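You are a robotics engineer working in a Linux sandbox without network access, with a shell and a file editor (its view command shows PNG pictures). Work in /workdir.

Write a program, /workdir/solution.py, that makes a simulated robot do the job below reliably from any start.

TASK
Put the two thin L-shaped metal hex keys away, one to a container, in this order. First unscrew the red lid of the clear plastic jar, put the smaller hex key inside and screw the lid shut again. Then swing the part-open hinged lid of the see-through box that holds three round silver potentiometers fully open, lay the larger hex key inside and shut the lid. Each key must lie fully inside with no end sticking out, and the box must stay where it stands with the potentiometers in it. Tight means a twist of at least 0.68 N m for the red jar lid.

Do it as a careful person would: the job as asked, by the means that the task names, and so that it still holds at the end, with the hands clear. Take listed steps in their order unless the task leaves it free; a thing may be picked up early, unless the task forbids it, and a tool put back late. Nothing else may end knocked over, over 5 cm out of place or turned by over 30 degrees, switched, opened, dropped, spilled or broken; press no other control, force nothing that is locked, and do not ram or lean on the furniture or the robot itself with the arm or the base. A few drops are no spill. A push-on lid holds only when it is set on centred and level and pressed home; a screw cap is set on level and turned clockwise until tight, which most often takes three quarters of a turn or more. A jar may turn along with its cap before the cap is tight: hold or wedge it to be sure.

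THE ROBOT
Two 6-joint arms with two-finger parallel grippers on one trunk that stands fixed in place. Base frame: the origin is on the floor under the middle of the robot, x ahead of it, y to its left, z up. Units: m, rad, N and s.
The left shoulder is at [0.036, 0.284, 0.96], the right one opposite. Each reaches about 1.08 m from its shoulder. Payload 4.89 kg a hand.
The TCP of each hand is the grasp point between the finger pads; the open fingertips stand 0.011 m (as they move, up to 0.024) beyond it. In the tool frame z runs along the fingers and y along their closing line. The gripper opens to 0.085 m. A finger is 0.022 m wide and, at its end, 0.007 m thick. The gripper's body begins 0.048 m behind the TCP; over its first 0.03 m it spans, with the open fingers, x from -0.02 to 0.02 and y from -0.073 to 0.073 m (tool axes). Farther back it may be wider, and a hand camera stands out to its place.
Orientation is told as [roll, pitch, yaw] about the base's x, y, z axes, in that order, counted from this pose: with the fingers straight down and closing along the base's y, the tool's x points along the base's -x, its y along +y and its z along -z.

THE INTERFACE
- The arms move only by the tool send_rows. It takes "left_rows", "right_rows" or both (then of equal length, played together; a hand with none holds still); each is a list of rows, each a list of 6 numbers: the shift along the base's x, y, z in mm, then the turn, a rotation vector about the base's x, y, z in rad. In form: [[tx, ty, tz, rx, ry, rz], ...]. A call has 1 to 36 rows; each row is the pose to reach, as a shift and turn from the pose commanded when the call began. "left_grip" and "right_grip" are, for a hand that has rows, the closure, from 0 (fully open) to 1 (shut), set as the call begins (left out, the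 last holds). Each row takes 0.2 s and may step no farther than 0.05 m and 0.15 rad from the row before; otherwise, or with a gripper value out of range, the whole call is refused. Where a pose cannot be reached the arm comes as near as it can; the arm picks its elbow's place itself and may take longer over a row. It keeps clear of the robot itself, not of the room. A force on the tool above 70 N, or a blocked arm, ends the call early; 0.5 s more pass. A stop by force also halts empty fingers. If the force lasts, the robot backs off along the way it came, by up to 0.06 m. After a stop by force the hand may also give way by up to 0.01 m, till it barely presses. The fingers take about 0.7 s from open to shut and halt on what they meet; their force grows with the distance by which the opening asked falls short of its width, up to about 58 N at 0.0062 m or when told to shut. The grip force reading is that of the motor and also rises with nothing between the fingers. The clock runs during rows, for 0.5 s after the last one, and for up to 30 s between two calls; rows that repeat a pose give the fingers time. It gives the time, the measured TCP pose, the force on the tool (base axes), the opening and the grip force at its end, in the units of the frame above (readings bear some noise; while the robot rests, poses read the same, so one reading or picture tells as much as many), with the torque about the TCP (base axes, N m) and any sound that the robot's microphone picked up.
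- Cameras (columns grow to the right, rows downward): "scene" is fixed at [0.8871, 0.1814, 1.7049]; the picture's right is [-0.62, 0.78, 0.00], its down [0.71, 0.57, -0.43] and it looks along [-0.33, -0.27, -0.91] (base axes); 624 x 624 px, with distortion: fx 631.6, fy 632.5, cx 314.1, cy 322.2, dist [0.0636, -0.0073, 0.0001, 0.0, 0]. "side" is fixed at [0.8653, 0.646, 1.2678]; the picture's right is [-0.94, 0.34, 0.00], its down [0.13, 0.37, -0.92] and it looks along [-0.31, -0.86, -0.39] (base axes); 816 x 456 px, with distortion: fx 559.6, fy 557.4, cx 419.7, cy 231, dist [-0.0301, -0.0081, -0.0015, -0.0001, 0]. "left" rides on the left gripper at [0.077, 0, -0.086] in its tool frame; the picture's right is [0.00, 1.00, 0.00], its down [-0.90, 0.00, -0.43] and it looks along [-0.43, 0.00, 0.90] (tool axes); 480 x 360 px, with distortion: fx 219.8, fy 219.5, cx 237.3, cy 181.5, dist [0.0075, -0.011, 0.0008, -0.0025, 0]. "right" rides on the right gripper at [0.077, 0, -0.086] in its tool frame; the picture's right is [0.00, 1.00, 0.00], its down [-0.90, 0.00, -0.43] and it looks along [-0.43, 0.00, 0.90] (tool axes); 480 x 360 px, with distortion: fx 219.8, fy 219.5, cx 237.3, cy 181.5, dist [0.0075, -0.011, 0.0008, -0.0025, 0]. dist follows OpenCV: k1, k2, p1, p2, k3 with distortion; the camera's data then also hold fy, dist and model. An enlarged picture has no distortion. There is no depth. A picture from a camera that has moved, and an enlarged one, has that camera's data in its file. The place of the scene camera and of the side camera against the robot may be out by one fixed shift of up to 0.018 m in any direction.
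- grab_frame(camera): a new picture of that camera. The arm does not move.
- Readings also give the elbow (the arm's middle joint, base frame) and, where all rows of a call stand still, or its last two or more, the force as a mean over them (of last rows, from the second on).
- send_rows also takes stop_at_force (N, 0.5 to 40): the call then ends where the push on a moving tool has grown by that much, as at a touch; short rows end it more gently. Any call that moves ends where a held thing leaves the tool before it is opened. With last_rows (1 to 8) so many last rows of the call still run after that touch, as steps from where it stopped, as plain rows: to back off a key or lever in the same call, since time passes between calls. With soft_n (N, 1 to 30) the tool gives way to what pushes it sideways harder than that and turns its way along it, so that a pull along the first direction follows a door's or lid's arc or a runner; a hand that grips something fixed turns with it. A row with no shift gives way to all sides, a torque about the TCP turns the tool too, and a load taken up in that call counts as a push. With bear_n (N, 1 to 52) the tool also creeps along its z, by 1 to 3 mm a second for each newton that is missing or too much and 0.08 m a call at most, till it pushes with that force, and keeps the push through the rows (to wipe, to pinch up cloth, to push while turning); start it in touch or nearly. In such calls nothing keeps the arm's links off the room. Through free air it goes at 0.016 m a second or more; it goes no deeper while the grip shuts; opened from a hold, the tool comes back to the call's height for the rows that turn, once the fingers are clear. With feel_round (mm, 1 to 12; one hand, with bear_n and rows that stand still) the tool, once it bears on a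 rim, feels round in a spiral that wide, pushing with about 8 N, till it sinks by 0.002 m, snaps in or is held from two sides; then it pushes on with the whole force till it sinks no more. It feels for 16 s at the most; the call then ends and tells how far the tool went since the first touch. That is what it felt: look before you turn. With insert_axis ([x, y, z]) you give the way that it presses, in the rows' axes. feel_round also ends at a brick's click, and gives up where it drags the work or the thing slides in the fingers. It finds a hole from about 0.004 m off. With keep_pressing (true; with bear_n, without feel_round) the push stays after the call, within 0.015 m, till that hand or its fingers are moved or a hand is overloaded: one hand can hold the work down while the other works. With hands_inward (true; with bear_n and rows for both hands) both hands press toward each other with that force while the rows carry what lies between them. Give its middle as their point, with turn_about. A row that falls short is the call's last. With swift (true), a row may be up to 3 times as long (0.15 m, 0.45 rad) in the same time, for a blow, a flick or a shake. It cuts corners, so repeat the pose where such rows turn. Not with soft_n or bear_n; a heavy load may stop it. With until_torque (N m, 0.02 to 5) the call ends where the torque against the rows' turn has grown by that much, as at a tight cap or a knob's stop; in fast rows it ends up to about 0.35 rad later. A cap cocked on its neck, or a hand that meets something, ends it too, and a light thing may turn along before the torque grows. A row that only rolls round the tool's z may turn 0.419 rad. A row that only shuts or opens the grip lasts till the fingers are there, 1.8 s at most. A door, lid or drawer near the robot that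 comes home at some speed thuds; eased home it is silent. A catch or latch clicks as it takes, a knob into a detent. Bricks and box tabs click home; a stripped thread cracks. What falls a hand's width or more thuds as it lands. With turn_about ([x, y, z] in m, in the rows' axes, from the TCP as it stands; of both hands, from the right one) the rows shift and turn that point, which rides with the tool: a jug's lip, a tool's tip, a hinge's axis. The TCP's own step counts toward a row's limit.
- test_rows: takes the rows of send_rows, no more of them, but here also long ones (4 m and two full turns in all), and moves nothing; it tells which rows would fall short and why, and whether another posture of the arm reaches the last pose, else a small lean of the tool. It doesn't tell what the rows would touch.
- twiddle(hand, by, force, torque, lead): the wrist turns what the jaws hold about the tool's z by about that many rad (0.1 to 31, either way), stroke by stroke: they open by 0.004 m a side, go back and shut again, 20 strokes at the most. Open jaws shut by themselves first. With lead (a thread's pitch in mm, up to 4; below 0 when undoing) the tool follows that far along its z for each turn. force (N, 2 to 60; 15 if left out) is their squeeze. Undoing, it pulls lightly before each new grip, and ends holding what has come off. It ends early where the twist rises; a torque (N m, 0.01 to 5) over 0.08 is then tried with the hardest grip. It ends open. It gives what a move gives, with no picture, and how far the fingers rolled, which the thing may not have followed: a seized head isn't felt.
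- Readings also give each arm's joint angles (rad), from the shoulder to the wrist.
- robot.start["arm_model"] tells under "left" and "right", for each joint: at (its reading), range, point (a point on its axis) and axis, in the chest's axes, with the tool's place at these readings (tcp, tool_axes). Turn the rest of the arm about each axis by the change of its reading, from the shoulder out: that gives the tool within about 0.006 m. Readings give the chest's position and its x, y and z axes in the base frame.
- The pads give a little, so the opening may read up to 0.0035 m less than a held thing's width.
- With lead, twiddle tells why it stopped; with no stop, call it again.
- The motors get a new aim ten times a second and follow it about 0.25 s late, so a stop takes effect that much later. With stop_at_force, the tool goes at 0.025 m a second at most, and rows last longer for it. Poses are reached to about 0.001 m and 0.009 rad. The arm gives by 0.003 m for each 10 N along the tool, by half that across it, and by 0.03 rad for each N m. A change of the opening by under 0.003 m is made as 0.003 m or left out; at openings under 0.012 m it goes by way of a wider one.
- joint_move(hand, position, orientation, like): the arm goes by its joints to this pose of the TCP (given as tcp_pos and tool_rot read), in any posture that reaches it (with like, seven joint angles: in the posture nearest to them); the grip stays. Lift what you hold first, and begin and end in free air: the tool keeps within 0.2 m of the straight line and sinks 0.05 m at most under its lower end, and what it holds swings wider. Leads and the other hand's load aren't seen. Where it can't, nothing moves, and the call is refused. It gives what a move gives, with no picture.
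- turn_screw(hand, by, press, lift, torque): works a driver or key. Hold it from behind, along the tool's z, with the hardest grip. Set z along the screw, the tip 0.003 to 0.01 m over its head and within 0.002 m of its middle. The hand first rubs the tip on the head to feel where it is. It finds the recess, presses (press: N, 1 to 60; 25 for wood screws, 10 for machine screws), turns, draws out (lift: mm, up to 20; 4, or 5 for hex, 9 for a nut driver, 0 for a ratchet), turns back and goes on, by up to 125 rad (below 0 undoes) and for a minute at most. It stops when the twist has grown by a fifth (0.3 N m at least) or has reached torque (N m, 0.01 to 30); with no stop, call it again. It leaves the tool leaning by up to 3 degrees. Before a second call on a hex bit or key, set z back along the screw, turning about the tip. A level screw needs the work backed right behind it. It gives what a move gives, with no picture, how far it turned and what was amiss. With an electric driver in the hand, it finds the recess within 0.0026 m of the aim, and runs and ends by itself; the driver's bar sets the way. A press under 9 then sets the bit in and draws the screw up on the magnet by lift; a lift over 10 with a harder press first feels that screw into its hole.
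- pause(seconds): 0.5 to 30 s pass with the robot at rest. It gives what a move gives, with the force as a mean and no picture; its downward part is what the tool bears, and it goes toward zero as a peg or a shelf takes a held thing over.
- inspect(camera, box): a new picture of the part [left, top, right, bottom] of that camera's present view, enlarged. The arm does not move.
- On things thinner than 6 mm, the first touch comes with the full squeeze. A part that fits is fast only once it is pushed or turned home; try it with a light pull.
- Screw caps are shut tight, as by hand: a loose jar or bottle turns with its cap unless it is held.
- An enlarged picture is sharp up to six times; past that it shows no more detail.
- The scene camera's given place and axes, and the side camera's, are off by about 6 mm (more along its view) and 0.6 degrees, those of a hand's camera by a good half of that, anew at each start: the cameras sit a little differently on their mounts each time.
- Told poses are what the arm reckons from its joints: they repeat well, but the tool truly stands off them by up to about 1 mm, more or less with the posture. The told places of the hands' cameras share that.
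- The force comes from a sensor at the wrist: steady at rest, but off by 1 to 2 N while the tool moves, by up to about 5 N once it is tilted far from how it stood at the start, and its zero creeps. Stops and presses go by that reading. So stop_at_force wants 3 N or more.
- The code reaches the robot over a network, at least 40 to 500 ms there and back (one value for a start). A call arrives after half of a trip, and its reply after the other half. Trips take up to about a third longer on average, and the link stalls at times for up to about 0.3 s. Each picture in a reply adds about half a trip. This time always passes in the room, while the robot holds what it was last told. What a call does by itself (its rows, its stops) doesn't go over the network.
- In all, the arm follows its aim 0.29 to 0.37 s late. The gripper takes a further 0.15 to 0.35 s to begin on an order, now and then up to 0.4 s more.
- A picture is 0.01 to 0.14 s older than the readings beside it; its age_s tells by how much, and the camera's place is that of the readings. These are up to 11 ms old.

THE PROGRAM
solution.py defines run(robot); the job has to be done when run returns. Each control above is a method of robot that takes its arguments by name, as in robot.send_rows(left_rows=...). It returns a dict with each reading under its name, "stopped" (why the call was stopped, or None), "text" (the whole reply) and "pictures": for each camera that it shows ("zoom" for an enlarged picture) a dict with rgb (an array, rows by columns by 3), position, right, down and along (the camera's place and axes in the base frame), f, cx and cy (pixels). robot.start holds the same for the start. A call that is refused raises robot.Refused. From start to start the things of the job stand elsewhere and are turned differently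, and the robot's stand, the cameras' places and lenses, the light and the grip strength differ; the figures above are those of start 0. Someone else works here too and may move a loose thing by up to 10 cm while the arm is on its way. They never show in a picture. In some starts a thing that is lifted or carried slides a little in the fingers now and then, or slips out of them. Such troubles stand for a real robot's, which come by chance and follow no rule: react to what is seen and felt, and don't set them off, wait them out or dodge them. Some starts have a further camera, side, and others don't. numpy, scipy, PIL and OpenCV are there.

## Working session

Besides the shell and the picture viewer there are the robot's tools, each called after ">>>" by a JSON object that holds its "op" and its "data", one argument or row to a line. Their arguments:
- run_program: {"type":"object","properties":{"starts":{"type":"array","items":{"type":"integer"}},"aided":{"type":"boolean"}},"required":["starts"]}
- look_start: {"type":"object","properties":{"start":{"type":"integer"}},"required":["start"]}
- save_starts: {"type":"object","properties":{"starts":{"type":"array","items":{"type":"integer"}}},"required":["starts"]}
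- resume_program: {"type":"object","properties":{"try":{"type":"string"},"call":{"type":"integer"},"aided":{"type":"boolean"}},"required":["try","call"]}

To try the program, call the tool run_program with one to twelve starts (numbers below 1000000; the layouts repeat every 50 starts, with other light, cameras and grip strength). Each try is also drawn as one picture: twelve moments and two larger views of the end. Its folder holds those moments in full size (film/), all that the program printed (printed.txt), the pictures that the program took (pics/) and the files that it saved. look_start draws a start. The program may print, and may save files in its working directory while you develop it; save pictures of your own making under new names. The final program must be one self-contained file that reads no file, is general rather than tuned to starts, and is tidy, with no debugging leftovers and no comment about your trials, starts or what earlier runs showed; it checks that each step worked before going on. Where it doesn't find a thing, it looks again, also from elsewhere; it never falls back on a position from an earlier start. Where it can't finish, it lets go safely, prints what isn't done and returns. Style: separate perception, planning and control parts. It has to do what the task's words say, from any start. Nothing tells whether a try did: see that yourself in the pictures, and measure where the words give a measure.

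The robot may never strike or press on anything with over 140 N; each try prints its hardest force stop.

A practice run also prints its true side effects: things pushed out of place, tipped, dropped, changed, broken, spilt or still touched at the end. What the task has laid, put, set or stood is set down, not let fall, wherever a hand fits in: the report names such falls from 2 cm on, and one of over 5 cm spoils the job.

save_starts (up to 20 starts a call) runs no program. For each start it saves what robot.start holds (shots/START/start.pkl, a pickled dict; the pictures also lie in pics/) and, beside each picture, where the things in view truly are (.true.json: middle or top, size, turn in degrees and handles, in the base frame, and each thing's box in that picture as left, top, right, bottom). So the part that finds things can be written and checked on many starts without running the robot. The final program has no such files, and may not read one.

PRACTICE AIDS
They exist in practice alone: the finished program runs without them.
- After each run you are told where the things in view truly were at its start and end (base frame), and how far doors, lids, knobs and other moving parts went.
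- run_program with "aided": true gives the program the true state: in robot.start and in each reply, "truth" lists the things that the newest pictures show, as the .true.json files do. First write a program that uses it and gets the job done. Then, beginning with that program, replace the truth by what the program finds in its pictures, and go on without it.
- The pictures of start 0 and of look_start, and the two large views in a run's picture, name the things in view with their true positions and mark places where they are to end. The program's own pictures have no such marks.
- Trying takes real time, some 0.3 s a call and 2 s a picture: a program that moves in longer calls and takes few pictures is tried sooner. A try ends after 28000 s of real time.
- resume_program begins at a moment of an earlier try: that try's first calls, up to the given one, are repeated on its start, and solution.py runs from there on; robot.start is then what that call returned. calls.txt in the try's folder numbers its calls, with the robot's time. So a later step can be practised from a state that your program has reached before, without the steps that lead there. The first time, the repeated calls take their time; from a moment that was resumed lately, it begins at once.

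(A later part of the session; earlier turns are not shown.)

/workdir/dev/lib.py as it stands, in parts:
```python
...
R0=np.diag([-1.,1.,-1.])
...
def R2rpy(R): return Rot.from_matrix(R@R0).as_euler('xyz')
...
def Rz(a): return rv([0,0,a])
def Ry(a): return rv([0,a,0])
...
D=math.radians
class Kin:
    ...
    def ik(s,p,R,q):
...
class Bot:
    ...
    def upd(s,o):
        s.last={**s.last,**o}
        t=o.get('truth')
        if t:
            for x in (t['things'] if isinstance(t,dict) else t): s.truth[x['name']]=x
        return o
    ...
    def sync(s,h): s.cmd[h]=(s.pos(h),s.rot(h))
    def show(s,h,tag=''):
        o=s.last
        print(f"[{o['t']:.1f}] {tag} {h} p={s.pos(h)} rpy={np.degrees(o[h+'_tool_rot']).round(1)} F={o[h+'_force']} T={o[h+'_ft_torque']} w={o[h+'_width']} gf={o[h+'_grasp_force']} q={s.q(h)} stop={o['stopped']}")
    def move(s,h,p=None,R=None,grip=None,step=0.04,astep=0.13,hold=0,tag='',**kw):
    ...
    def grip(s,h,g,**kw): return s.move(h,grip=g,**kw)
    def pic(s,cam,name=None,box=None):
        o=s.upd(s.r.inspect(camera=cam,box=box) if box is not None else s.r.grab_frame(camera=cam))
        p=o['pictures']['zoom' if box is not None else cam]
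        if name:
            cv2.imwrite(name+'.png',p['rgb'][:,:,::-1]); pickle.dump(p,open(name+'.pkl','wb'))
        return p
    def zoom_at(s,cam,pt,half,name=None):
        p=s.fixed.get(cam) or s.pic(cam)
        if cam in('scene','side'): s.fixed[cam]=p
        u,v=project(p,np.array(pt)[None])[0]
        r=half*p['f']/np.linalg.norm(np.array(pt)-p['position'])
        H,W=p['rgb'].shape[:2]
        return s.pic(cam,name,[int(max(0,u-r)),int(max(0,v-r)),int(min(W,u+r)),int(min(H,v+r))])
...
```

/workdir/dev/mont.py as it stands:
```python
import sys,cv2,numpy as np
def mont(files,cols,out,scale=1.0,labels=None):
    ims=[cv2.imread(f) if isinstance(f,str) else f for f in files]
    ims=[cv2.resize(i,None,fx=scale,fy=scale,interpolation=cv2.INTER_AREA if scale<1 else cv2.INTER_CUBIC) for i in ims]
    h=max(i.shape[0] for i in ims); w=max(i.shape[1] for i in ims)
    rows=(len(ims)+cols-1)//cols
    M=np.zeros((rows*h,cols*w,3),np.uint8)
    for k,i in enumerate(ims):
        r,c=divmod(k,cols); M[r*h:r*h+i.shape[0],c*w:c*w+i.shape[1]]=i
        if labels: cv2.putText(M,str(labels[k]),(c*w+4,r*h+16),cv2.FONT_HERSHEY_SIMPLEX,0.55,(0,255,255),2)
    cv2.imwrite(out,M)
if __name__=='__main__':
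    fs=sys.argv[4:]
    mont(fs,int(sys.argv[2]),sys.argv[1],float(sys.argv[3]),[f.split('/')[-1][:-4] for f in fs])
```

View /workdir/dev/m1.png

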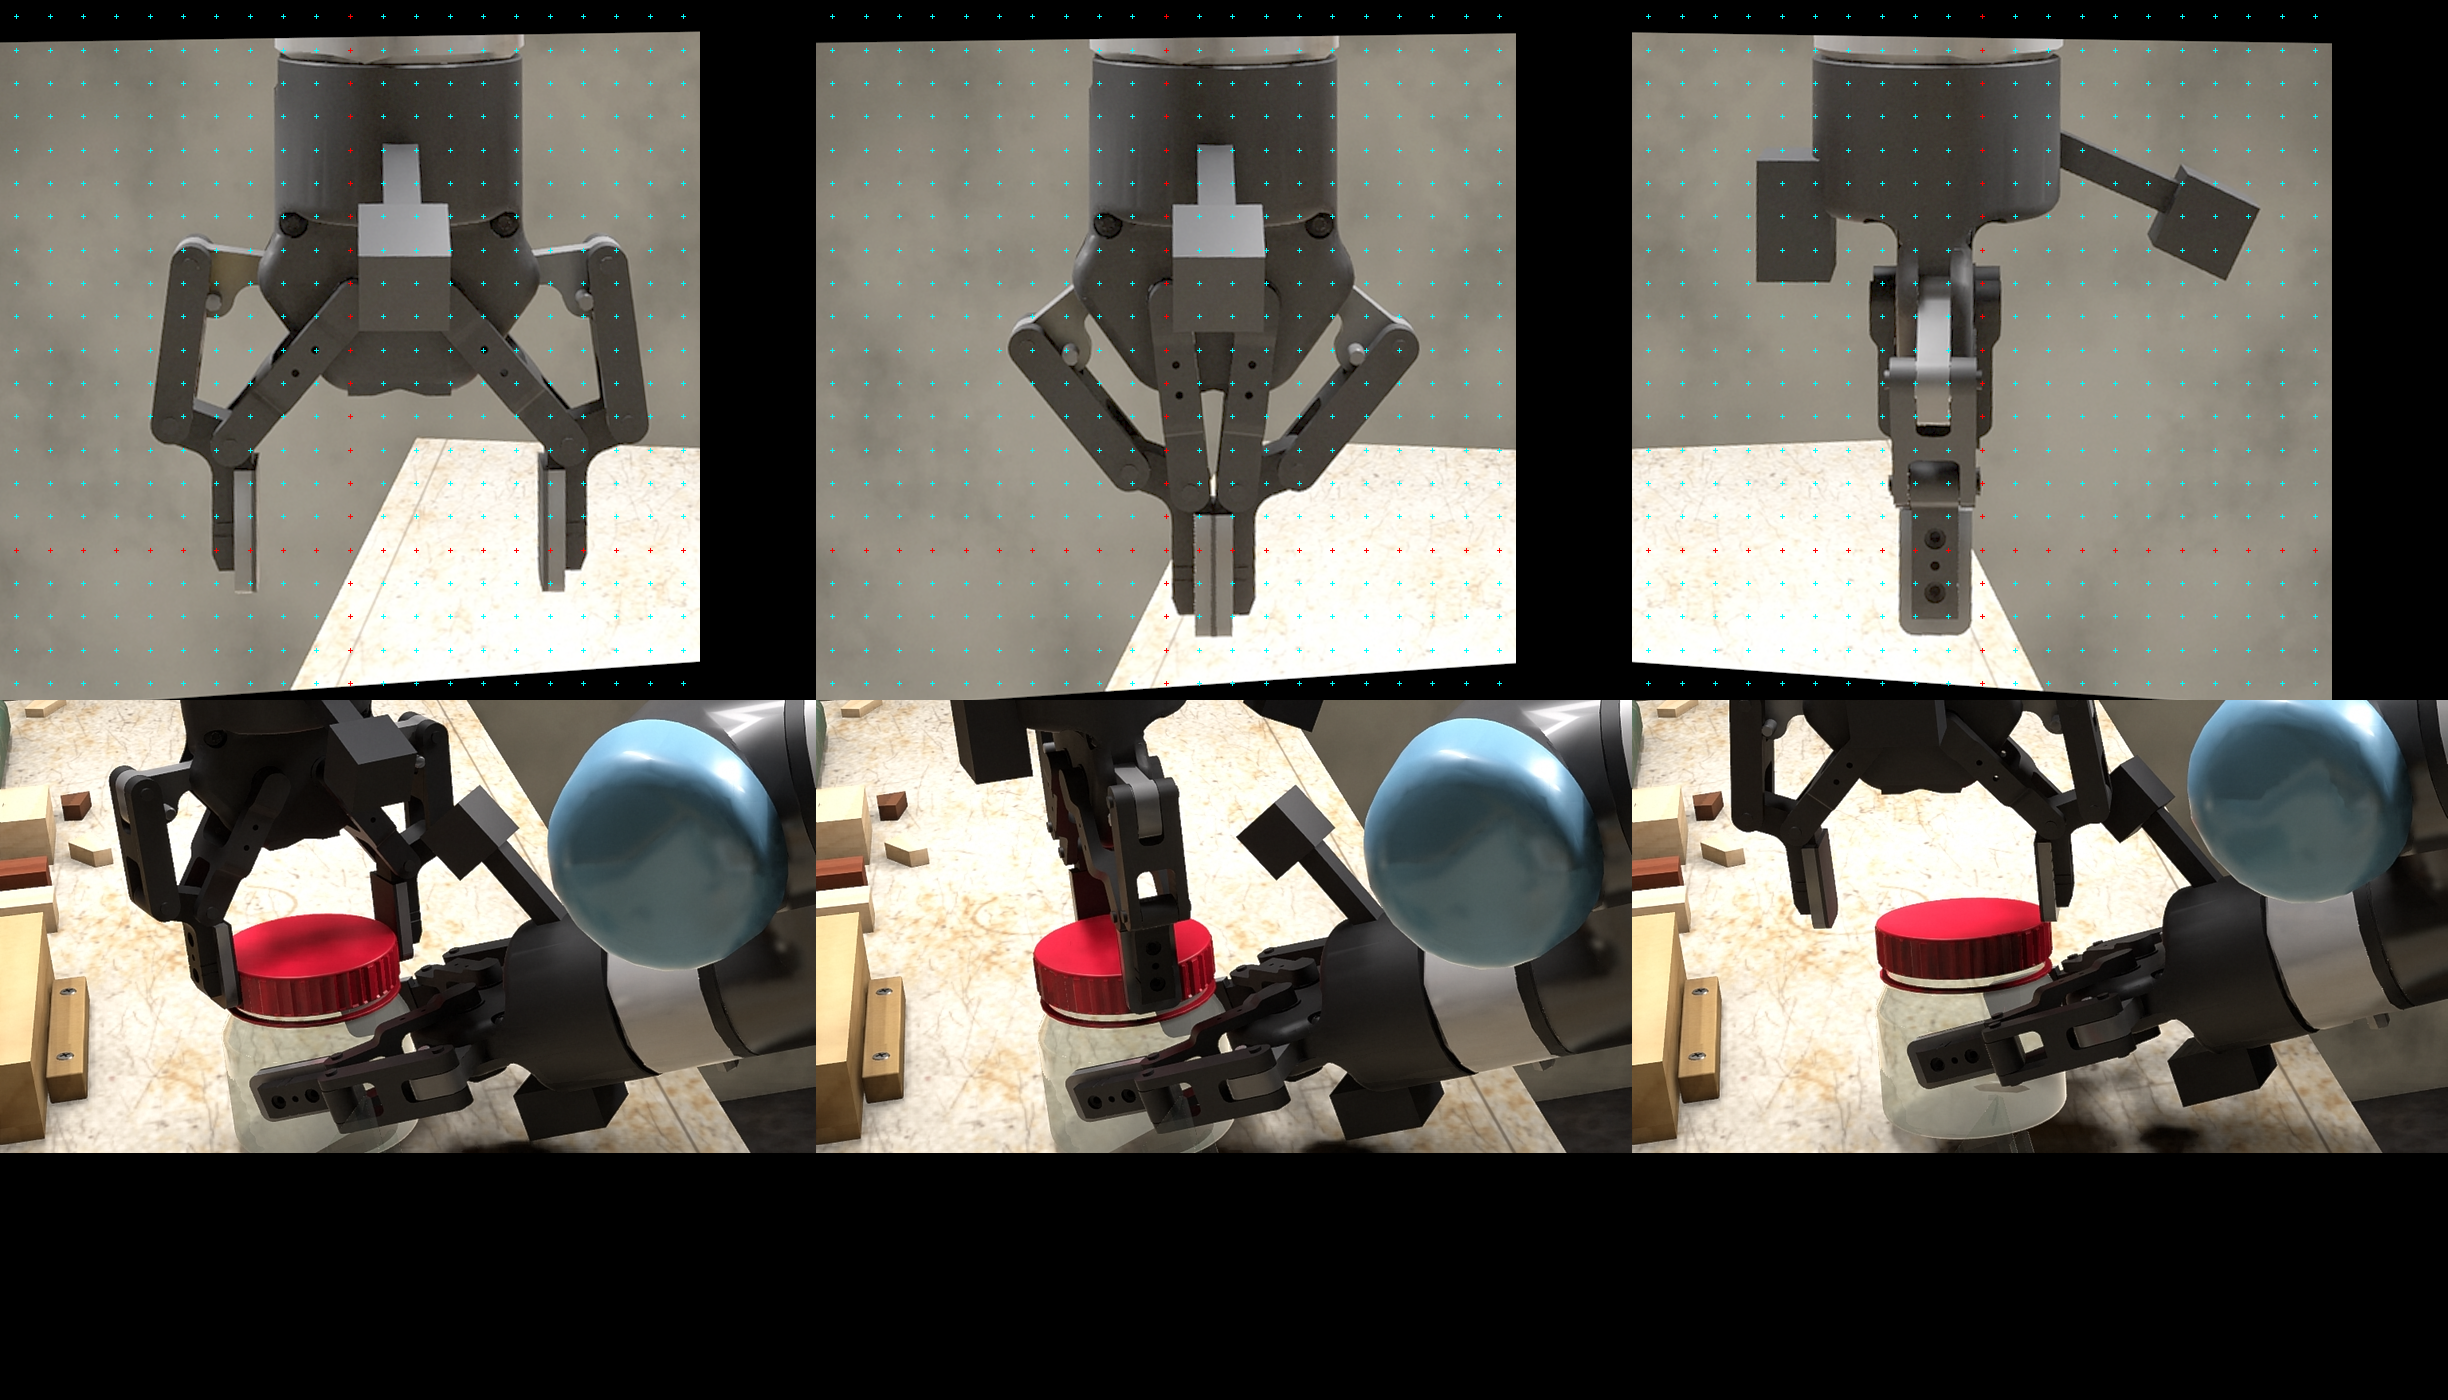

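```bash
cd /workdir; cat > dev/e4.py <<'E'
def tr(b,*names):
    for n in names:
        t=b.truth[n]; print('   ',n,t['centre'],t.get('yaw'),t.get('tilt'),t.get('foot_top_z'),t.get('now'))
def run(robot):
    b=Bot(robot)
    ch=np.array(robot.start['chest position'])
    K={h:Kin(robot.start['arm_model'][h],ch) for h in('left','right')}
    T=b.truth
    jar=np.array(T['plastic jar']['centre'])
    psi=D(-30)
    R=Rz(psi)@Ry(D(-75))@Rz(np.pi)@R0
    a=R[:,2]
    hold=np.r_[jar[:2],0.898]-a*0.004
    pre=hold-a*0.12+[0,0,0.10]
    b.move('right',[0.7,-0.35,1.15])
    q,ok=K['left'].ik(pre,R,[0.6,0.6,1.2,0.3,-1.5,0]); print(q,ok)
    o=b.upd(robot.joint_move(hand='left',position=list(pre),orientation=list(R2rpy(R)),like=[q[0],q[1],0,*q[2:]]))
    b.sync('left'); b.show('left')
    b.move('left',hold-a*0.07,R)
    b.move('left',hold,R,step=0.01,stop_at_force=5)
    b.grip('left',1.0)
    top=np.r_[jar[:2],0.949]
    A=lambda d: Rz(psi+D(d))@R0
    b.move('right',top+[0,0,0.08],A(-48))
    b.move('right',top+[0,0,0.0],step=0.01,stop_at_force=5)
    p=top.copy()
    for i in range(8):
        b.grip('right',1.0,tag='grip'); f0=b.last['right_force'][2]
        p=p+[0,0,0.0008]
        b.move('right',p,A(48),tag='turn'); tr(b,'red jar lid','plastic jar')
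        f1=b.last['right_force'][2]
        b.move('right',p+[0,0,0.005],step=0.002,tag='pull'); tr(b,'red jar lid','plastic jar')
        b.show('left')
        if b.last['right_force'][2]>-3: break
        b.move('right',p,tag='back')
        b.grip('right',0.0)
        b.move('right',p,A(-48),astep=0.3,tag='return')
    b.move('right',p+[0,0,0.05],step=0.01,tag='lift'); tr(b,'red jar lid','plastic jar')
    b.zoom_at('side',jar+[-0.01,0,0.05],0.08,'z_1')
    b.pic('left','l_1')
    b.pic('right','r_1')
    b.move('right',R=A(0))
    b.move('right',p+[0,0,0.012],step=0.01)
    b.move('right',R=A(48))
    b.move('right',p-[0,0,0.01],step=0.002,stop_at_force=4,tag='set'); tr(b,'red jar lid','plastic jar')
    for i in range(8):
        o=b.move('right',b.cmd['right'][0]-[0,0,0.0008],A(-48),astep=0.1,until_torque=1.0,tag='screw'); tr(b,'red jar lid','plastic jar')
        if o['stopped']: break
        b.grip('right',0.0)
        b.move('right',None,A(48),astep=0.3,tag='return')
        b.grip('right',1.0,tag='grip')
    b.upd(robot.pause(seconds=1)); b.show('right'); b.show('left')
    b.grip('right',0.0)
    b.move('right',top+[0,0,0.08])
    b.grip('left',0.0)
    b.move('left',hold-a*0.07,R)
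    tr(b,'red jar lid','plastic jar')
E
cat dev/lib.py dev/e4.py > solution.py
```

```text
(no output)
```

>>> {"op": "run_program", "data": {
  "starts": [0],
  "aided": true
}}

```text
start 0: the program ran to its end; ended at 105 s after 49 calls; force stops 0; side effects: none; picture: runs/008_start0/film.png
truly, at the start (base frame, m): plastic jar middle [0.82, -0.17, 0.903], turned -90.0 degrees; small hex key middle [0.792, -0.084, 0.862], turned 159.0 degrees; clear box lid middle [0.831, 0.03, 0.922], turned to 49.7 degrees (shut 0.0, open 120.0); large hex key middle [0.741, 0.186, 0.862], turned -84.0 degrees; clear parts box middle [0.82, 0.03, 0.878], turned -90.0 degrees; red jar lid middle [0.82, -0.17, 0.94], turned -90.0 degrees; tape hook middle [0.743, 0.352, 0.872], slid to -0.0 (shut 0.0, open 0.045); small tape measure middle [0.765, 0.384, 0.873], turned -90.0 degrees; vice jaw middle [0.621, 0.42, 0.812], slid to -0.0 (shut 0.0, open 0.1); potentiometer shaft middle [0.823, 0.062, 0.887], turned to -0.0 degrees (shut 0.0, open 300.0); volume potentiometer middle [0.82, 0.062, 0.873], turned -90.0 degrees; potentiometer shaft middle [0.823, 0.031, 0.887], turned to 0.0 degrees (shut 0.0, open 300.0); potentiometer shaft middle [0.823, 0.0, 0.887], turned to -0.0 degrees (shut 0.0, open 300.0)
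truly, at the end (base frame, m): plastic jar middle [0.819, -0.171, 0.903], turned -93.0 degrees; small hex key middle [0.792, -0.084, 0.862], turned 159.0 degrees; clear box lid middle [0.831, 0.03, 0.922], turned to 49.7 degrees (shut 0.0, open 120.0); large hex key middle [0.741, 0.186, 0.862], turned -84.0 degrees; clear parts box middle [0.82, 0.03, 0.878], turned -90.0 degrees; red jar lid middle [0.819, -0.171, 0.941], turned -164.0 degrees; potentiometer shaft middle [0.823, 0.0, 0.887], turned to -0.0 degrees (shut 0.0, open 300.0); volume potentiometer middle [0.82, -0.001, 0.873], turned -74.0 degrees; potentiometer shaft middle [0.823, 0.031, 0.887], turned to 0.0 degrees (shut 0.0, open 300.0); volume potentiometer middle [0.82, 0.03, 0.873], turned -82.0 degrees; router switch middle [0.986, -0.08, 0.989], turned to -12.0 degrees (shut -12.0, open 12.0); potentiometer shaft middle [0.823, 0.062, 0.887], turned to -0.0 degrees (shut 0.0, open 300.0); volume potentiometer middle [0.82, 0.062, 0.873], turned -90.0 degrees; router battery middle [1.025, -0.08, 1.05], turned -90.0 degrees; router motor middle [1.025, -0.08, 0.961], slid to -0.0 (shut 0.0, open 0.022); router bit middle [1.025, -0.08, 0.902], turned to -0.0 degrees (shut 0.0, open 360.0)
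truly, parts that move: clear box lid turns from 0 (shut) to 120 (open) degrees: 49.7 at the start, 49.7 to 49.7 on the way, 49.7 at the end; tape hook slides from 0 (shut) to 45 (open) mm: -0 at the start, -0 to -0 on the way, -0 at the end; vice jaw slides from 0 (shut) to 100 (open) mm: -0 at the start, -0 to -0 on the way, -0 at the end; potentiometer shaft turns from 0 (shut) to 300 (open) degrees: -0 at the start, -0 to -0 on the way, -0 at the end; potentiometer shaft turns from 0 (shut) to 300 (open) degrees: 0 at the start, 0 to 0 on the way, 0 at the end; potentiometer shaft turns from 0 (shut) to 300 (open) degrees: -0 at the start, -0 to -0 on the way, -0 at the end; beige wood slides from 0 (shut) to 12 (open) mm: 0 at the start, 0 to 0 on the way, 0 at the end; router switch turns from -12 (shut) to 12 (open) degrees: -12 at the start, -12 to -12 on the way, -12 at the end
5  0.927  1.716  1.578 -0.168] stop=None
[87.4] screw right p=[ 0.8203 -0.1717  0.9626] rpy=[ -0.1  -0.1 -77.6] F=[0.5, -5.1, 3.6] T=[-0.21, 0.01, 0.09] w=0.0729 gf=57.2 q=[0.148 0.787 0.925 1.71  1.573 1.503] stop=None
    red jar lid [0.82, -0.17, 0.942] -91.0 0 [0.932, 0.951] None
    plastic jar [0.82, -0.171, 0.903] -91.0 0 [0.86, 0.947] None
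[89.7]  right p=[ 0.8203 -0.1726  0.9623] rpy=[  0.   -0.1 -77.7] F=[1.0, 0.6, -0.1] T=[-0.11, 0.15, 0.01] w=0.085 gf=0.1 q=[0.147 0.785 0.93  1.716 1.573 1.503] stop=None
[91.7] return right p=[ 0.8202 -0.1698  0.9611] rpy=[ 0.1  0.2 18.1] F=[0.8, -0.3, 0.2] T=[0.03, 0.11, 0.0] w=0.085 gf=0.0 q=[ 0.15   0.789  0.923  1.71   1.569 -0.166] stop=None
[93.9] grip right p=[ 0.8203 -0.1706  0.9624] rpy=[-0.3  0.  18.2] F=[2.0, -1.6, 4.1] T=[-0.12, 0.09, -0.01] w=0.0733 gf=57.7 q=[ 0.15   0.787  0.927  1.716  1.576 -0.168] stop=None
[97.6] screw right p=[ 0.8202 -0.1719  0.9615] rpy=[ -0.3   0.  -53.7] F=[-0.4, 0.0, 1.1] T=[-0.2, 0.07, -0.28] w=0.0733 gf=57.5 q=[0.148 0.787 0.925 1.71  1.574 1.084] stop=stopped in row 14 (right hand): the torque grew by the amount asked; the commanded pose is now the measured one
    red jar lid [0.819, -0.171, 0.941] -163.0 1 [0.931, 0.95] None
    plastic jar [0.819, -0.172, 0.903] -92.0 1 [0.86, 0.947] None
[99.2]  right p=[ 0.8204 -0.1716  0.9616] rpy=[ -0.2  -0.1 -53.6] F=[0.8, 1.2, 0.2] T=[-0.23, -0.16, -0.3] w=0.0733 gf=57.0 q=[0.148 0.787 0.925 1.71  1.574 1.086] stop=None
[99.2]  left p=[ 0.8163 -0.1673  0.8995] rpy=[  1.4  74.8 150.5] F=[-5.1, -0.1, -0.4] T=[-0.08, -0.1, 0.71] w=0.0796 gf=56.9 q=[ 0.513  1.037  0.838  0.038 -1.543  0.   ] stop=None
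[100.8]  right p=[ 0.8204 -0.1716  0.9614] rpy=[ -0.2  -0.1 -52.9] F=[0.0, -0.2, -0.6] T=[-0.01, 0.02, 0.01] w=0.085 gf=0.1 q=[0.148 0.787 0.927 1.712 1.574 1.072] stop=None
[102.0]  right p=[ 0.82   -0.1702  1.0286] rpy=[ -0.2  -0.1 -52.9] F=[0.0, -0.2, -1.1] T=[-0.01, -0.01, 0.02] w=0.085 gf=0.1 q=[0.15  0.775 0.778 1.552 1.574 1.073] stop=None
[103.2]  left p=[ 0.8161 -0.1672  0.8993] rpy=[  1.5  74.8 149.8] F=[-5.3, -0.1, -1.7] T=[-0.15, -0.37, 0.44] w=0.085 gf=0.1 q=[ 0.51   1.035  0.841  0.038 -1.527 -0.005] stop=None
[104.4]  left p=[ 0.7575 -0.1334  0.9178] rpy=[  1.4  74.9 149.8] F=[-5.1, 0.0, -1.4] T=[-0.15, -0.32, 0.41] w=0.085 gf=0.2 q=[ 0.508  0.84   1.169  0.175 -1.525 -0.005] stop=None
    red jar lid [0.819, -0.171, 0.941] -164.0 0 [0.932, 0.95] None
    plastic jar [0.819, -0.171, 0.903] -93.0 0 [0.86, 0.946] None
```

```bash
cd /workdir/runs/008_start0; sed 's/ q=\[[^]]*\]//' printed.txt | cut -c1-200;  python3 ../../dev/mont.py ../../dev/m1.png 2 1.2 z_1.png l_1.png r_1.png
```

```text
[1.6]  right p=[ 0.7002 -0.3499  1.1502] rpy=[0.1 0.1 0. ] F=[1.2, 0.6, -0.5] T=[-0.1, 0.17, -0.01] w=0.085 gf=0.0 stop=None
[ 0.5184  0.6281  1.2391  0.0345 -1.5659 -0.0015] True
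[6.1]  left p=[ 0.7161 -0.1097  1.0301] rpy=[ -0.2  75.1 149.8] F=[-5.4, -0.5, -1.7] T=[-0.14, -0.36, 0.48] w=0.085 gf=0.0 stop=None
[7.7]  left p=[ 0.7583 -0.1347  0.9169] rpy=[ -0.2  75.1 149.8] F=[-5.5, -0.4, -1.9] T=[-0.15, -0.38, 0.52] w=0.085 gf=0.1 stop=None
[11.3]  left p=[ 0.8163 -0.1686  0.899 ] rpy=[ -0.2  75.  149.8] F=[-5.3, -0.1, -1.6] T=[-0.15, -0.33, 0.42] w=0.085 gf=0.1 stop=None
[13.5]  left p=[ 0.8162 -0.1685  0.8993] rpy=[ -0.2  75.1 149.9] F=[-5.3, -0.1, -1.6] T=[-0.17, -0.35, 0.4] w=0.0796 gf=57.2 stop=None
[16.7]  right p=[ 0.8198 -0.1694  1.029 ] rpy=[  0.1   0.2 -77.8] F=[0.5, -0.1, -0.9] T=[-0.02, 0.07, 0.02] w=0.085 gf=0.0 stop=None
[20.7]  right p=[ 0.8199 -0.17    0.9491] rpy=[  0.1   0.2 -77.8] F=[-0.4, 0.9, 0.0] T=[-0.15, -0.05, 0.02] w=0.085 gf=0.0 stop=None
[22.9] grip right p=[ 0.8196 -0.1698  0.9497] rpy=[ -0.1   0.2 -77.8] F=[0.1, 1.1, 3.0] T=[-0.21, 0.09, 0.0] w=0.0741 gf=57.3 stop=None
[26.3] turn right p=[ 0.8192 -0.1714  0.9507] rpy=[-0.1  0.3 17.7] F=[-2.7, -4.3, 2.5] T=[-0.13, 0.26, -0.09] w=0.0741 gf=57.4 stop=None
    red jar lid [0.822, -0.171, 0.942] 4.0 0 [0.932, 0.951] None
    plastic jar [0.822, -0.171, 0.903] -91.0 0 [0.86, 0.946] None
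[27.7] pull right p=[ 0.8194 -0.1712  0.9522] rpy=[-0.1  0.4 17.7] F=[-3.1, -3.2, -3.8] T=[-0.12, 0.11, -0.07] w=0.0741 gf=57.0 stop=None
    red jar lid [0.822, -0.171, 0.943] 5.0 0 [0.934, 0.952] None
    plastic jar [0.822, -0.171, 0.905] -91.0 0 [0.861, 0.948] None
[27.7]  left p=[ 0.8181 -0.1669  0.9007] rpy=[  0.7  75.1 150.9] F=[-1.9, 3.0, 0.9] T=[-0.26, -0.25, 0.54] w=0.0796 gf=56.8 stop=None
[28.7] back right p=[ 0.8192 -0.1711  0.9508] rpy=[-0.1  0.3 17.7] F=[-3.3, -3.8, 2.5] T=[-0.18, 0.17, -0.08] w=0.0741 gf=58.1 stop=None
[31.0]  right p=[ 0.8186 -0.172   0.9506] rpy=[ 0.   0.3 17.6] F=[0.4, 0.1, -0.4] T=[-0.04, 0.07, -0.01] w=0.085 gf=0.1 stop=None
[33.0] return right p=[ 0.8202 -0.1693  0.9497] rpy=[  0.    0.  -78.1] F=[0.4, 0.7, -0.3] T=[-0.14, 0.05, -0.02] w=0.085 gf=0.0 stop=None
[35.2] grip right p=[ 0.8198 -0.1695  0.9502] rpy=[ -0.1   0.  -78.1] F=[0.3, 0.1, 2.8] T=[-0.07, 0.1, -0.01] w=0.0733 gf=57.1 stop=None
[38.6] turn right p=[ 0.8194 -0.1709  0.9515] rpy=[-0.3  0.3 18. ] F=[-4.1, -4.3, 3.4] T=[-0.13, -0.04, -0.08] w=0.0733 gf=57.7 stop=None
    red jar lid [0.822, -0.17, 0.943] 100.0 0 [0.933, 0.952] None
    plastic jar [0.822, -0.171, 0.903] -91.0 0 [0.86, 0.946] None
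[40.0] pull right p=[ 0.8191 -0.1712  0.9527] rpy=[-0.2  0.3 18.1] F=[-2.6, -2.9, -4.1] T=[-0.26, 0.07, -0.07] w=0.0733 gf=57.9 stop=None
    red jar lid [0.822, -0.17, 0.944] 100.0 0 [0.935, 0.953] None
    plastic jar [0.822, -0.171, 0.904] -91.0 0 [0.861, 0.948] None
[40.0]  left p=[ 0.8181 -0.1669  0.9006] rpy=[  1.2  75.1 151.5] F=[-2.6, 4.0, 1.1] T=[-0.3, -0.24, 0.52] w=0.0796 gf=56.9 stop=None
[41.0] back right p=[ 0.8192 -0.1712  0.9514] rpy=[-0.1  0.2 18.1] F=[-2.5, -2.5, 2.4] T=[-0.06, 0.19, -0.06] w=0.0733 gf=57.6 stop=None
[43.3]  right p=[ 0.8193 -0.1713  0.9514] rpy=[-0.1  0.2 18.1] F=[0.5, 0.2, -0.2] T=[-0.06, 0.07, 0.02] w=0.0846 gf=0.1 stop=None
[45.3] return right p=[ 0.8201 -0.1694  0.9505] rpy=[ -0.1   0.  -78. ] F=[0.5, 0.3, -0.9] T=[-0.07, 0.04, 0.0] w=0.0846 gf=0.1 stop=None
[47.5] grip right p=[ 0.8197 -0.1696  0.9508] rpy=[ -0.2   0.  -78. ] F=[0.5, -0.8, 0.5] T=[0.01, 0.25, -0.01] w=0.0729 gf=56.8 stop=None
[50.9] turn right p=[ 0.8193 -0.1711  0.9521] rpy=[-0.2  0.  18.2] F=[-2.3, -3.9, 2.5] T=[-0.17, 0.25, -0.04] w=0.0729 gf=56.8 stop=None
    red jar lid [0.822, -0.171, 0.944] -164.0 0 [0.934, 0.953] None
    plastic jar [0.821, -0.171, 0.903] -91.0 0 [0.86, 0.946] None
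[52.3] pull right p=[ 0.8197 -0.1709  0.9551] rpy=[-0.1 -0.1 18.3] F=[-2.4, -2.4, -2.2] T=[-0.07, 0.12, -0.01] w=0.0729 gf=56.4 stop=None
    red jar lid [0.822, -0.17, 0.947] -163.0 0 [0.938, 0.956] None
    plastic jar [0.821, -0.171, 0.903] -91.0 0 [0.86, 0.947] None
[52.3]  left p=[ 0.8177 -0.1672  0.8996] rpy=[  1.2  75.  151.3] F=[-2.3, 2.4, -0.8] T=[-0.27, -0.21, 0.46] w=0.0796 gf=57.1 stop=None
[54.2] lift right p=[ 0.8201 -0.1699  1.0014] rpy=[-0.1 -0.2 18.1] F=[0.3, 0.7, -0.7] T=[-0.12, 0.01, -0.01] w=0.0729 gf=56.9 stop=None
    red jar lid [0.823, -0.169, 0.993] -164.0 0 [0.984, 1.002] None
    plastic jar [0.82, -0.172, 0.903] -91.0 0 [0.86, 0.946] None
[57.3]  right p=[ 0.8202 -0.1699  1.0013] rpy=[  0.1  -0.1 -29.7] F=[0.9, 1.0, -0.1] T=[-0.16, 0.13, 0.0] w=0.0729 gf=56.9 stop=None
[58.9]  right p=[ 0.82   -0.1701  0.9635] rpy=[  0.1  -0.1 -29.6] F=[0.8, 0.5, 0.5] T=[-0.11, 0.12, 0.01] w=0.0729 gf=56.6 stop=None
[61.1]  right p=[ 0.8199 -0.17    0.9635] rpy=[ 0.1 -0.1 18. ] F=[0.8, 0.7, -0.1] T=[-0.12, 0.13, 0.02] w=0.0729 gf=56.6 stop=None
[62.4] set right p=[ 0.8198 -0.1701  0.9635] rpy=[ 0.1 -0.1 17.9] F=[0.7, 0.9, 0.5] T=[-0.14, 0.09, 0.03] w=0.0729 gf=56.8 stop=stopped in row 3 (right hand): the force on the tool changed by as much 
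    red jar lid [0.822, -0.169, 0.955] -164.0 0 [0.946, 0.964] None
    plastic jar [0.82, -0.172, 0.903] -91.0 0 [0.86, 0.946] None
[66.6] screw right p=[ 0.8199 -0.1698  0.9621] rpy=[ -0.1   0.3 -77.7] F=[0.6, 0.6, 0.1] T=[-0.1, 0.1, 0.02] w=0.0729 gf=57.4 stop=None
    red jar lid [0.821, -0.172, 0.954] 101.0 0 [0.944, 0.963] None
    plastic jar [0.82, -0.172, 0.903] -91.0 0 [0.86, 0.946] None
[68.0]  right p=[ 0.8199 -0.1698  0.9621] rpy=[ -0.1   0.3 -77.7] F=[0.6, 0.4, 0.1] T=[-0.09, 0.1, 0.02] w=0.085 gf=0.1 stop=None
[70.0] return right p=[ 0.82   -0.1698  0.9624] rpy=[ 0.1  0.2 18.1] F=[1.2, 0.6, -0.1] T=[-0.09, 0.17, 0.0] w=0.085 gf=0.0 stop=None
[72.2] grip right p=[ 0.8207 -0.1708  0.9644] rpy=[-0.3  0.1 17.9] F=[-0.2, -1.2, 3.8] T=[-0.2, 0.17, 0.03] w=0.0725 gf=57.5 stop=None
[76.4] screw right p=[ 0.82   -0.1715  0.963 ] rpy=[  0.1  -0.1 -77.9] F=[-0.3, -5.0, 3.9] T=[-0.16, 0.06, 0.09] w=0.0725 gf=56.8 stop=None
    red jar lid [0.82, -0.171, 0.943] 5.0 0 [0.933, 0.952] None
    plastic jar [0.82, -0.171, 0.903] -91.0 0 [0.86, 0.946] None
[79.0]  right p=[ 0.8199 -0.1723  0.963 ] rpy=[  0.1  -0.1 -77.9] F=[0.3, 0.1, -0.1] T=[-0.02, 0.03, 0.03] w=0.085 gf=0.0 stop=None
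[81.0] return right p=[ 0.8204 -0.1697  0.962 ] rpy=[ 0.2  0.1 18.3] F=[0.2, 0.1, 0.4] T=[-0.04, 0.0, 0.03] w=0.085 gf=0.1 stop=None
[83.2] grip right p=[ 0.8208 -0.1709  0.9633] rpy=[-0.4 -0.1 18.2] F=[5.0, -3.1, 2.4] T=[-0.06, 0.07, 0.0] w=0.0729 gf=56.9 stop=None
[87.4] screw right p=[ 0.8203 -0.1717  0.9626] rpy=[ -0.1  -0.1 -77.6] F=[0.5, -5.1, 3.6] T=[-0.21, 0.01, 0.09] w=0.0729 gf=57.2 stop=None
    red jar lid [0.82, -0.17, 0.942] -91.0 0 [0.932, 0.951] None
    plastic jar [0.82, -0.171, 0.903] -91.0 0 [0.86, 0.947] None
[89.7]  right p=[ 0.8203 -0.1726  0.9623] rpy=[  0.   -0.1 -77.7] F=[1.0, 0.6, -0.1] T=[-0.11, 0.15, 0.01] w=0.085 gf=0.1 stop=None
[91.7] return right p=[ 0.8202 -0.1698  0.9611] rpy=[ 0.1  0.2 18.1] F=[0.8, -0.3, 0.2] T=[0.03, 0.11, 0.0] w=0.085 gf=0.0 stop=None
[93.9] grip right p=[ 0.8203 -0.1706  0.9624] rpy=[-0.3  0.  18.2] F=[2.0, -1.6, 4.1] T=[-0.12, 0.09, -0.01] w=0.0733 gf=57.7 stop=None
[97.6] screw right p=[ 0.8202 -0.1719  0.9615] rpy=[ -0.3   0.  -53.7] F=[-0.4, 0.0, 1.1] T=[-0.2, 0.07, -0.28] w=0.0733 gf=57.5 stop=stopped in row 14 (right hand): the torque grew by the amount aske
    red jar lid [0.819, -0.171, 0.941] -163.0 1 [0.931, 0.95] None
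    plastic jar [0.819, -0.172, 0.903] -92.0 1 [0.86, 0.947] None
[99.2]  right p=[ 0.8204 -0.1716  0.9616] rpy=[ -0.2  -0.1 -53.6] F=[0.8, 1.2, 0.2] T=[-0.23, -0.16, -0.3] w=0.0733 gf=57.0 stop=None
[99.2]  left p=[ 0.8163 -0.1673  0.8995] rpy=[  1.4  74.8 150.5] F=[-5.1, -0.1, -0.4] T=[-0.08, -0.1, 0.71] w=0.0796 gf=56.9 stop=None
[100.8]  right p=[ 0.8204 -0.1716  0.9614] rpy=[ -0.2  -0.1 -52.9] F=[0.0, -0.2, -0.6] T=[-0.01, 0.02, 0.01] w=0.085 gf=0.1 stop=None
[102.0]  right p=[ 0.82   -0.1702  1.0286] rpy=[ -0.2  -0.1 -52.9] F=[0.0, -0.2, -1.1] T=[-0.01, -0.01, 0.02] w=0.085 gf=0.1 stop=None
[103.2]  left p=[ 0.8161 -0.1672  0.8993] rpy=[  1.5  74.8 149.8] F=[-5.3, -0.1, -1.7] T=[-0.15, -0.37, 0.44] w=0.085 gf=0.1 stop=None
[104.4]  left p=[ 0.7575 -0.1334  0.9178] rpy=[  1.4  74.9 149.8] F=[-5.1, 0.0, -1.4] T=[-0.15, -0.32, 0.41] w=0.085 gf=0.2 stop=None
    red jar lid [0.819, -0.171, 0.941] -164.0 0 [0.932, 0.95] None
    plastic jar [0.819, -0.171, 0.903] -93.0 0 [0.86, 0.946] None
```

View /workdir/dev/m1.png

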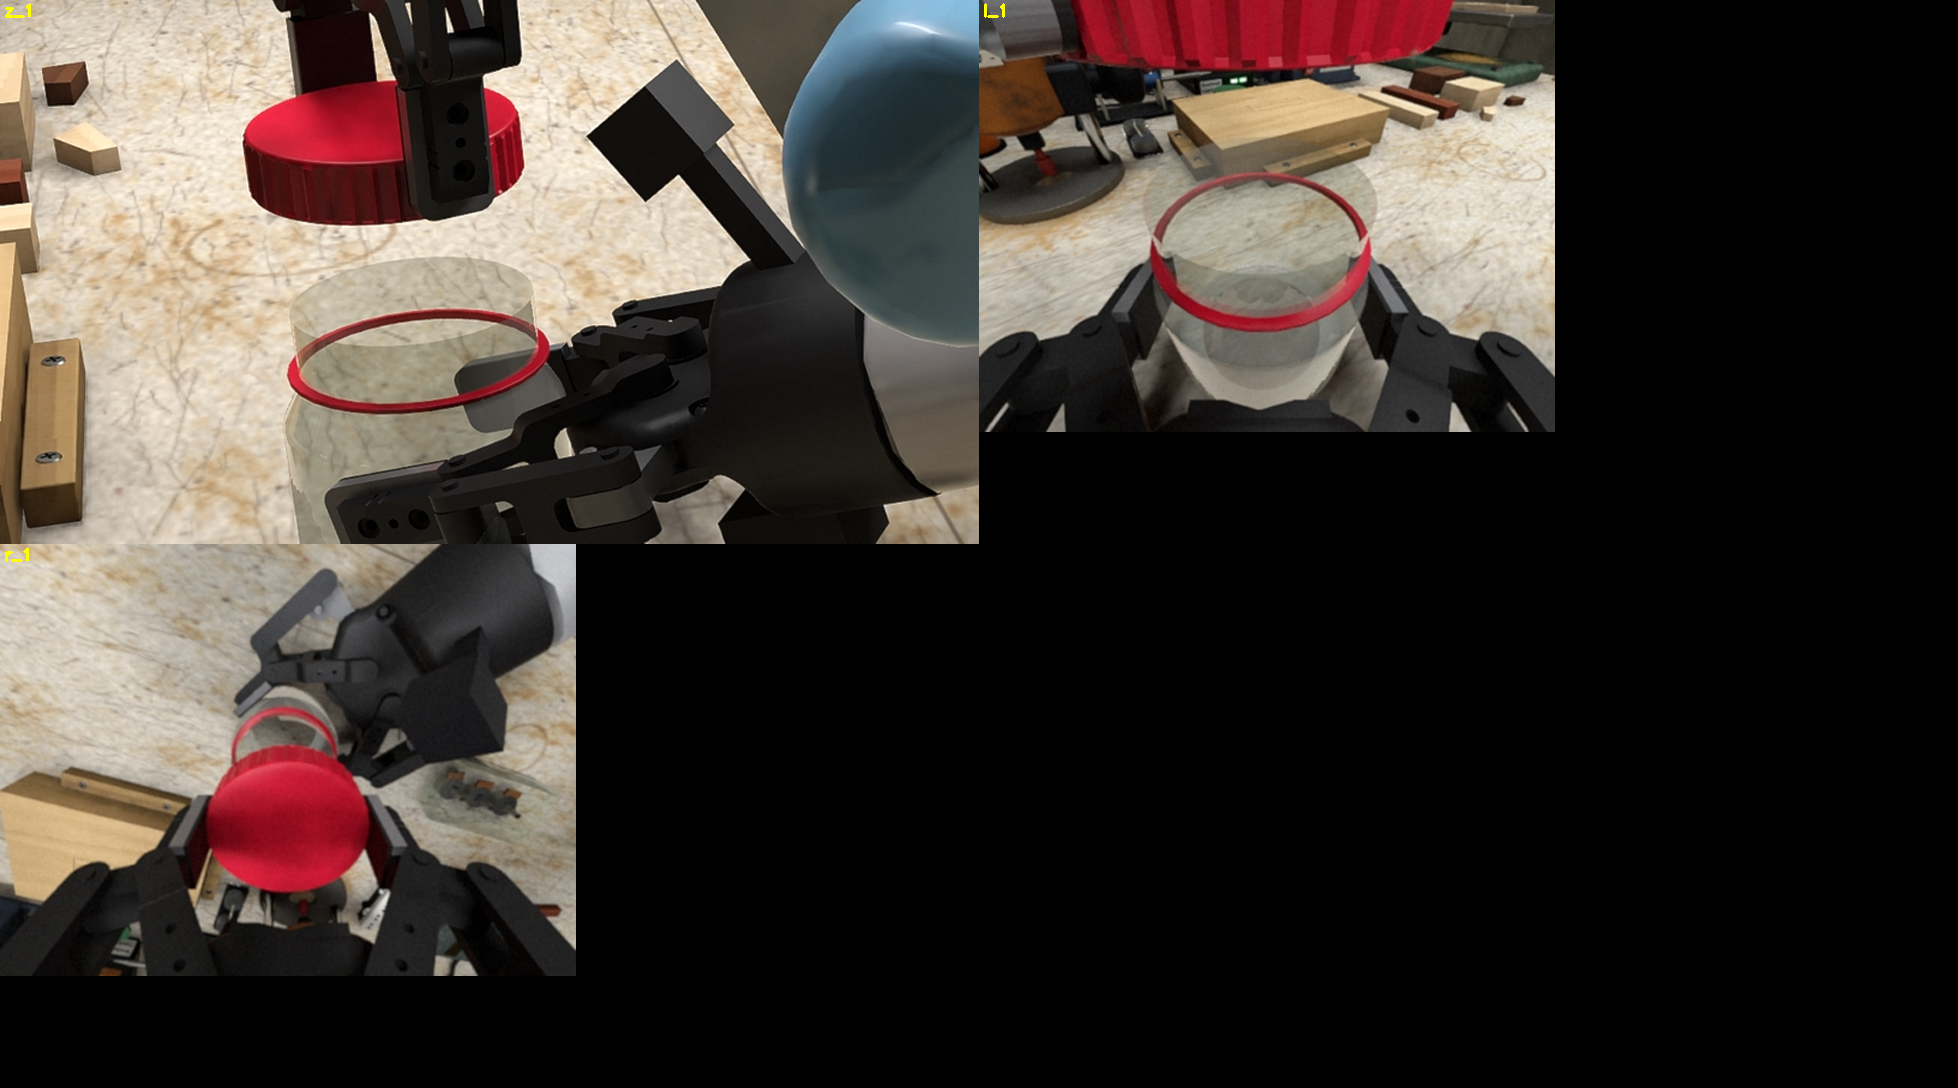

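```bash
cd /workdir; cat >> dev/lib.py <<'E'
def tr(b,*names):
    for n in names:
        t=b.truth[n]; print('   ',n,t['centre'],t.get('yaw'),t.get('tilt'),t.get('foot_top_z'),t.get('now'))
def path(b,h,pts,R=None,tag='',**kw):
    p0,Ra=b.cmd[h]
    rows=[list(map(float,np.r_[(np.array(p)-p0)*1000,0,0,0])) for p in pts]
    o=b.upd(b.r.send_rows(**{h+'_rows':rows},**kw))
    if o['stopped']: b.sync(h)
    else: b.cmd[h]=(np.array(pts[-1]),Ra)
    b.show(h,tag); return o
E
cat > dev/e5.py <<'E'
def run(robot):
    b=Bot(robot)
    T=b.truth
    box=np.array(T['clear parts box']['centre']); piv=np.array(T['clear box lid']['pivot'])
    u=lambda a: np.array([-math.cos(D(a)),0,math.sin(D(a))])
    def looks(n):
        b.move('left',box+[-0.10,0.06,0.19],R0)
        b.zoom_at('scene',box+[0.015,0,0.02],0.09,'s_'+n)
        b.move('left',box+[-0.03,0.0,0.15],R0)
        b.zoom_at('left',box+[0.015,0,0.03],0.085,'a_'+n)
        b.move('left',box+[0.01,0.05,0.15],Rz(D(-90))@Ry(D(-15))@R0)
        b.zoom_at('left',box+[0.015,0,0.03],0.085,'b_'+n)
        b.zoom_at('side',box+[0.015,0,0.03],0.07,'d_'+n)
        b.move('left',box+[-0.06,0.0,0.15],R0)
    b.grip('left',1.0)
    looks('50')
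    R=Ry(D(-50))@R0
    corner=R@np.array([-0.010,0,0.023])
    at=lambda a,r=0.052: piv+r*u(a)-corner
    b.move('left',at(30)+[-0.05,0,0.06],R)
    b.move('left',at(35)+[-0.03,0,0.01],R)
    b.move('left',at(35),R,step=0.01); tr(b,'clear box lid','clear parts box')
    for a0,a1 in((35,60),(60,90),(90,110),(110,115),(115,118),(118,121),(121,124),(124,127)):
        path(b,'left',[at(a) for a in np.linspace(a0,a1,max(2,(a1-a0)//4))[1:]],tag=str(a1)); tr(b,'clear box lid','clear parts box')
    b.move('left',at(100)+[-0.02,0,0.04],step=0.01); tr(b,'clear box lid','clear parts box')
    looks('120')
    R=Ry(D(-10))@R0
    corner=R@np.array([0.011,0,0.024]); w=-R[:,2]
    def at(a): return (piv+0.069*u(a)-0.013*w if a>80 else piv+0.056*u(a))-corner
    b.move('left',at(130)+[0,0,0.05],R)
    b.move('left',at(130),R,step=0.01); tr(b,'clear box lid','clear parts box')
    for a0,a1 in((130,115),(115,100),(100,80),(80,50),(50,20),(20,10),(10,6)):
        path(b,'left',[at(a) for a in np.linspace(a0,a1,max(2,(a0-a1)//4))[1:]],tag=str(a1)); tr(b,'clear box lid','clear parts box')
    for i in range(6):
        o=b.move('left',b.cmd['left'][0]-[0,0,0.001],hold=2); tr(b,'clear box lid','clear parts box'); print([l for l in o['text'].split('\n') if 'sound' in l or 'click' in l or 'heard' in l])
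    b.move('left',b.cmd['left'][0]+[0,0,0.04]); tr(b,'clear box lid','clear parts box')
    looks('0')
E
cat dev/lib.py dev/e5.py > solution.py
```

```text
(no output)
```

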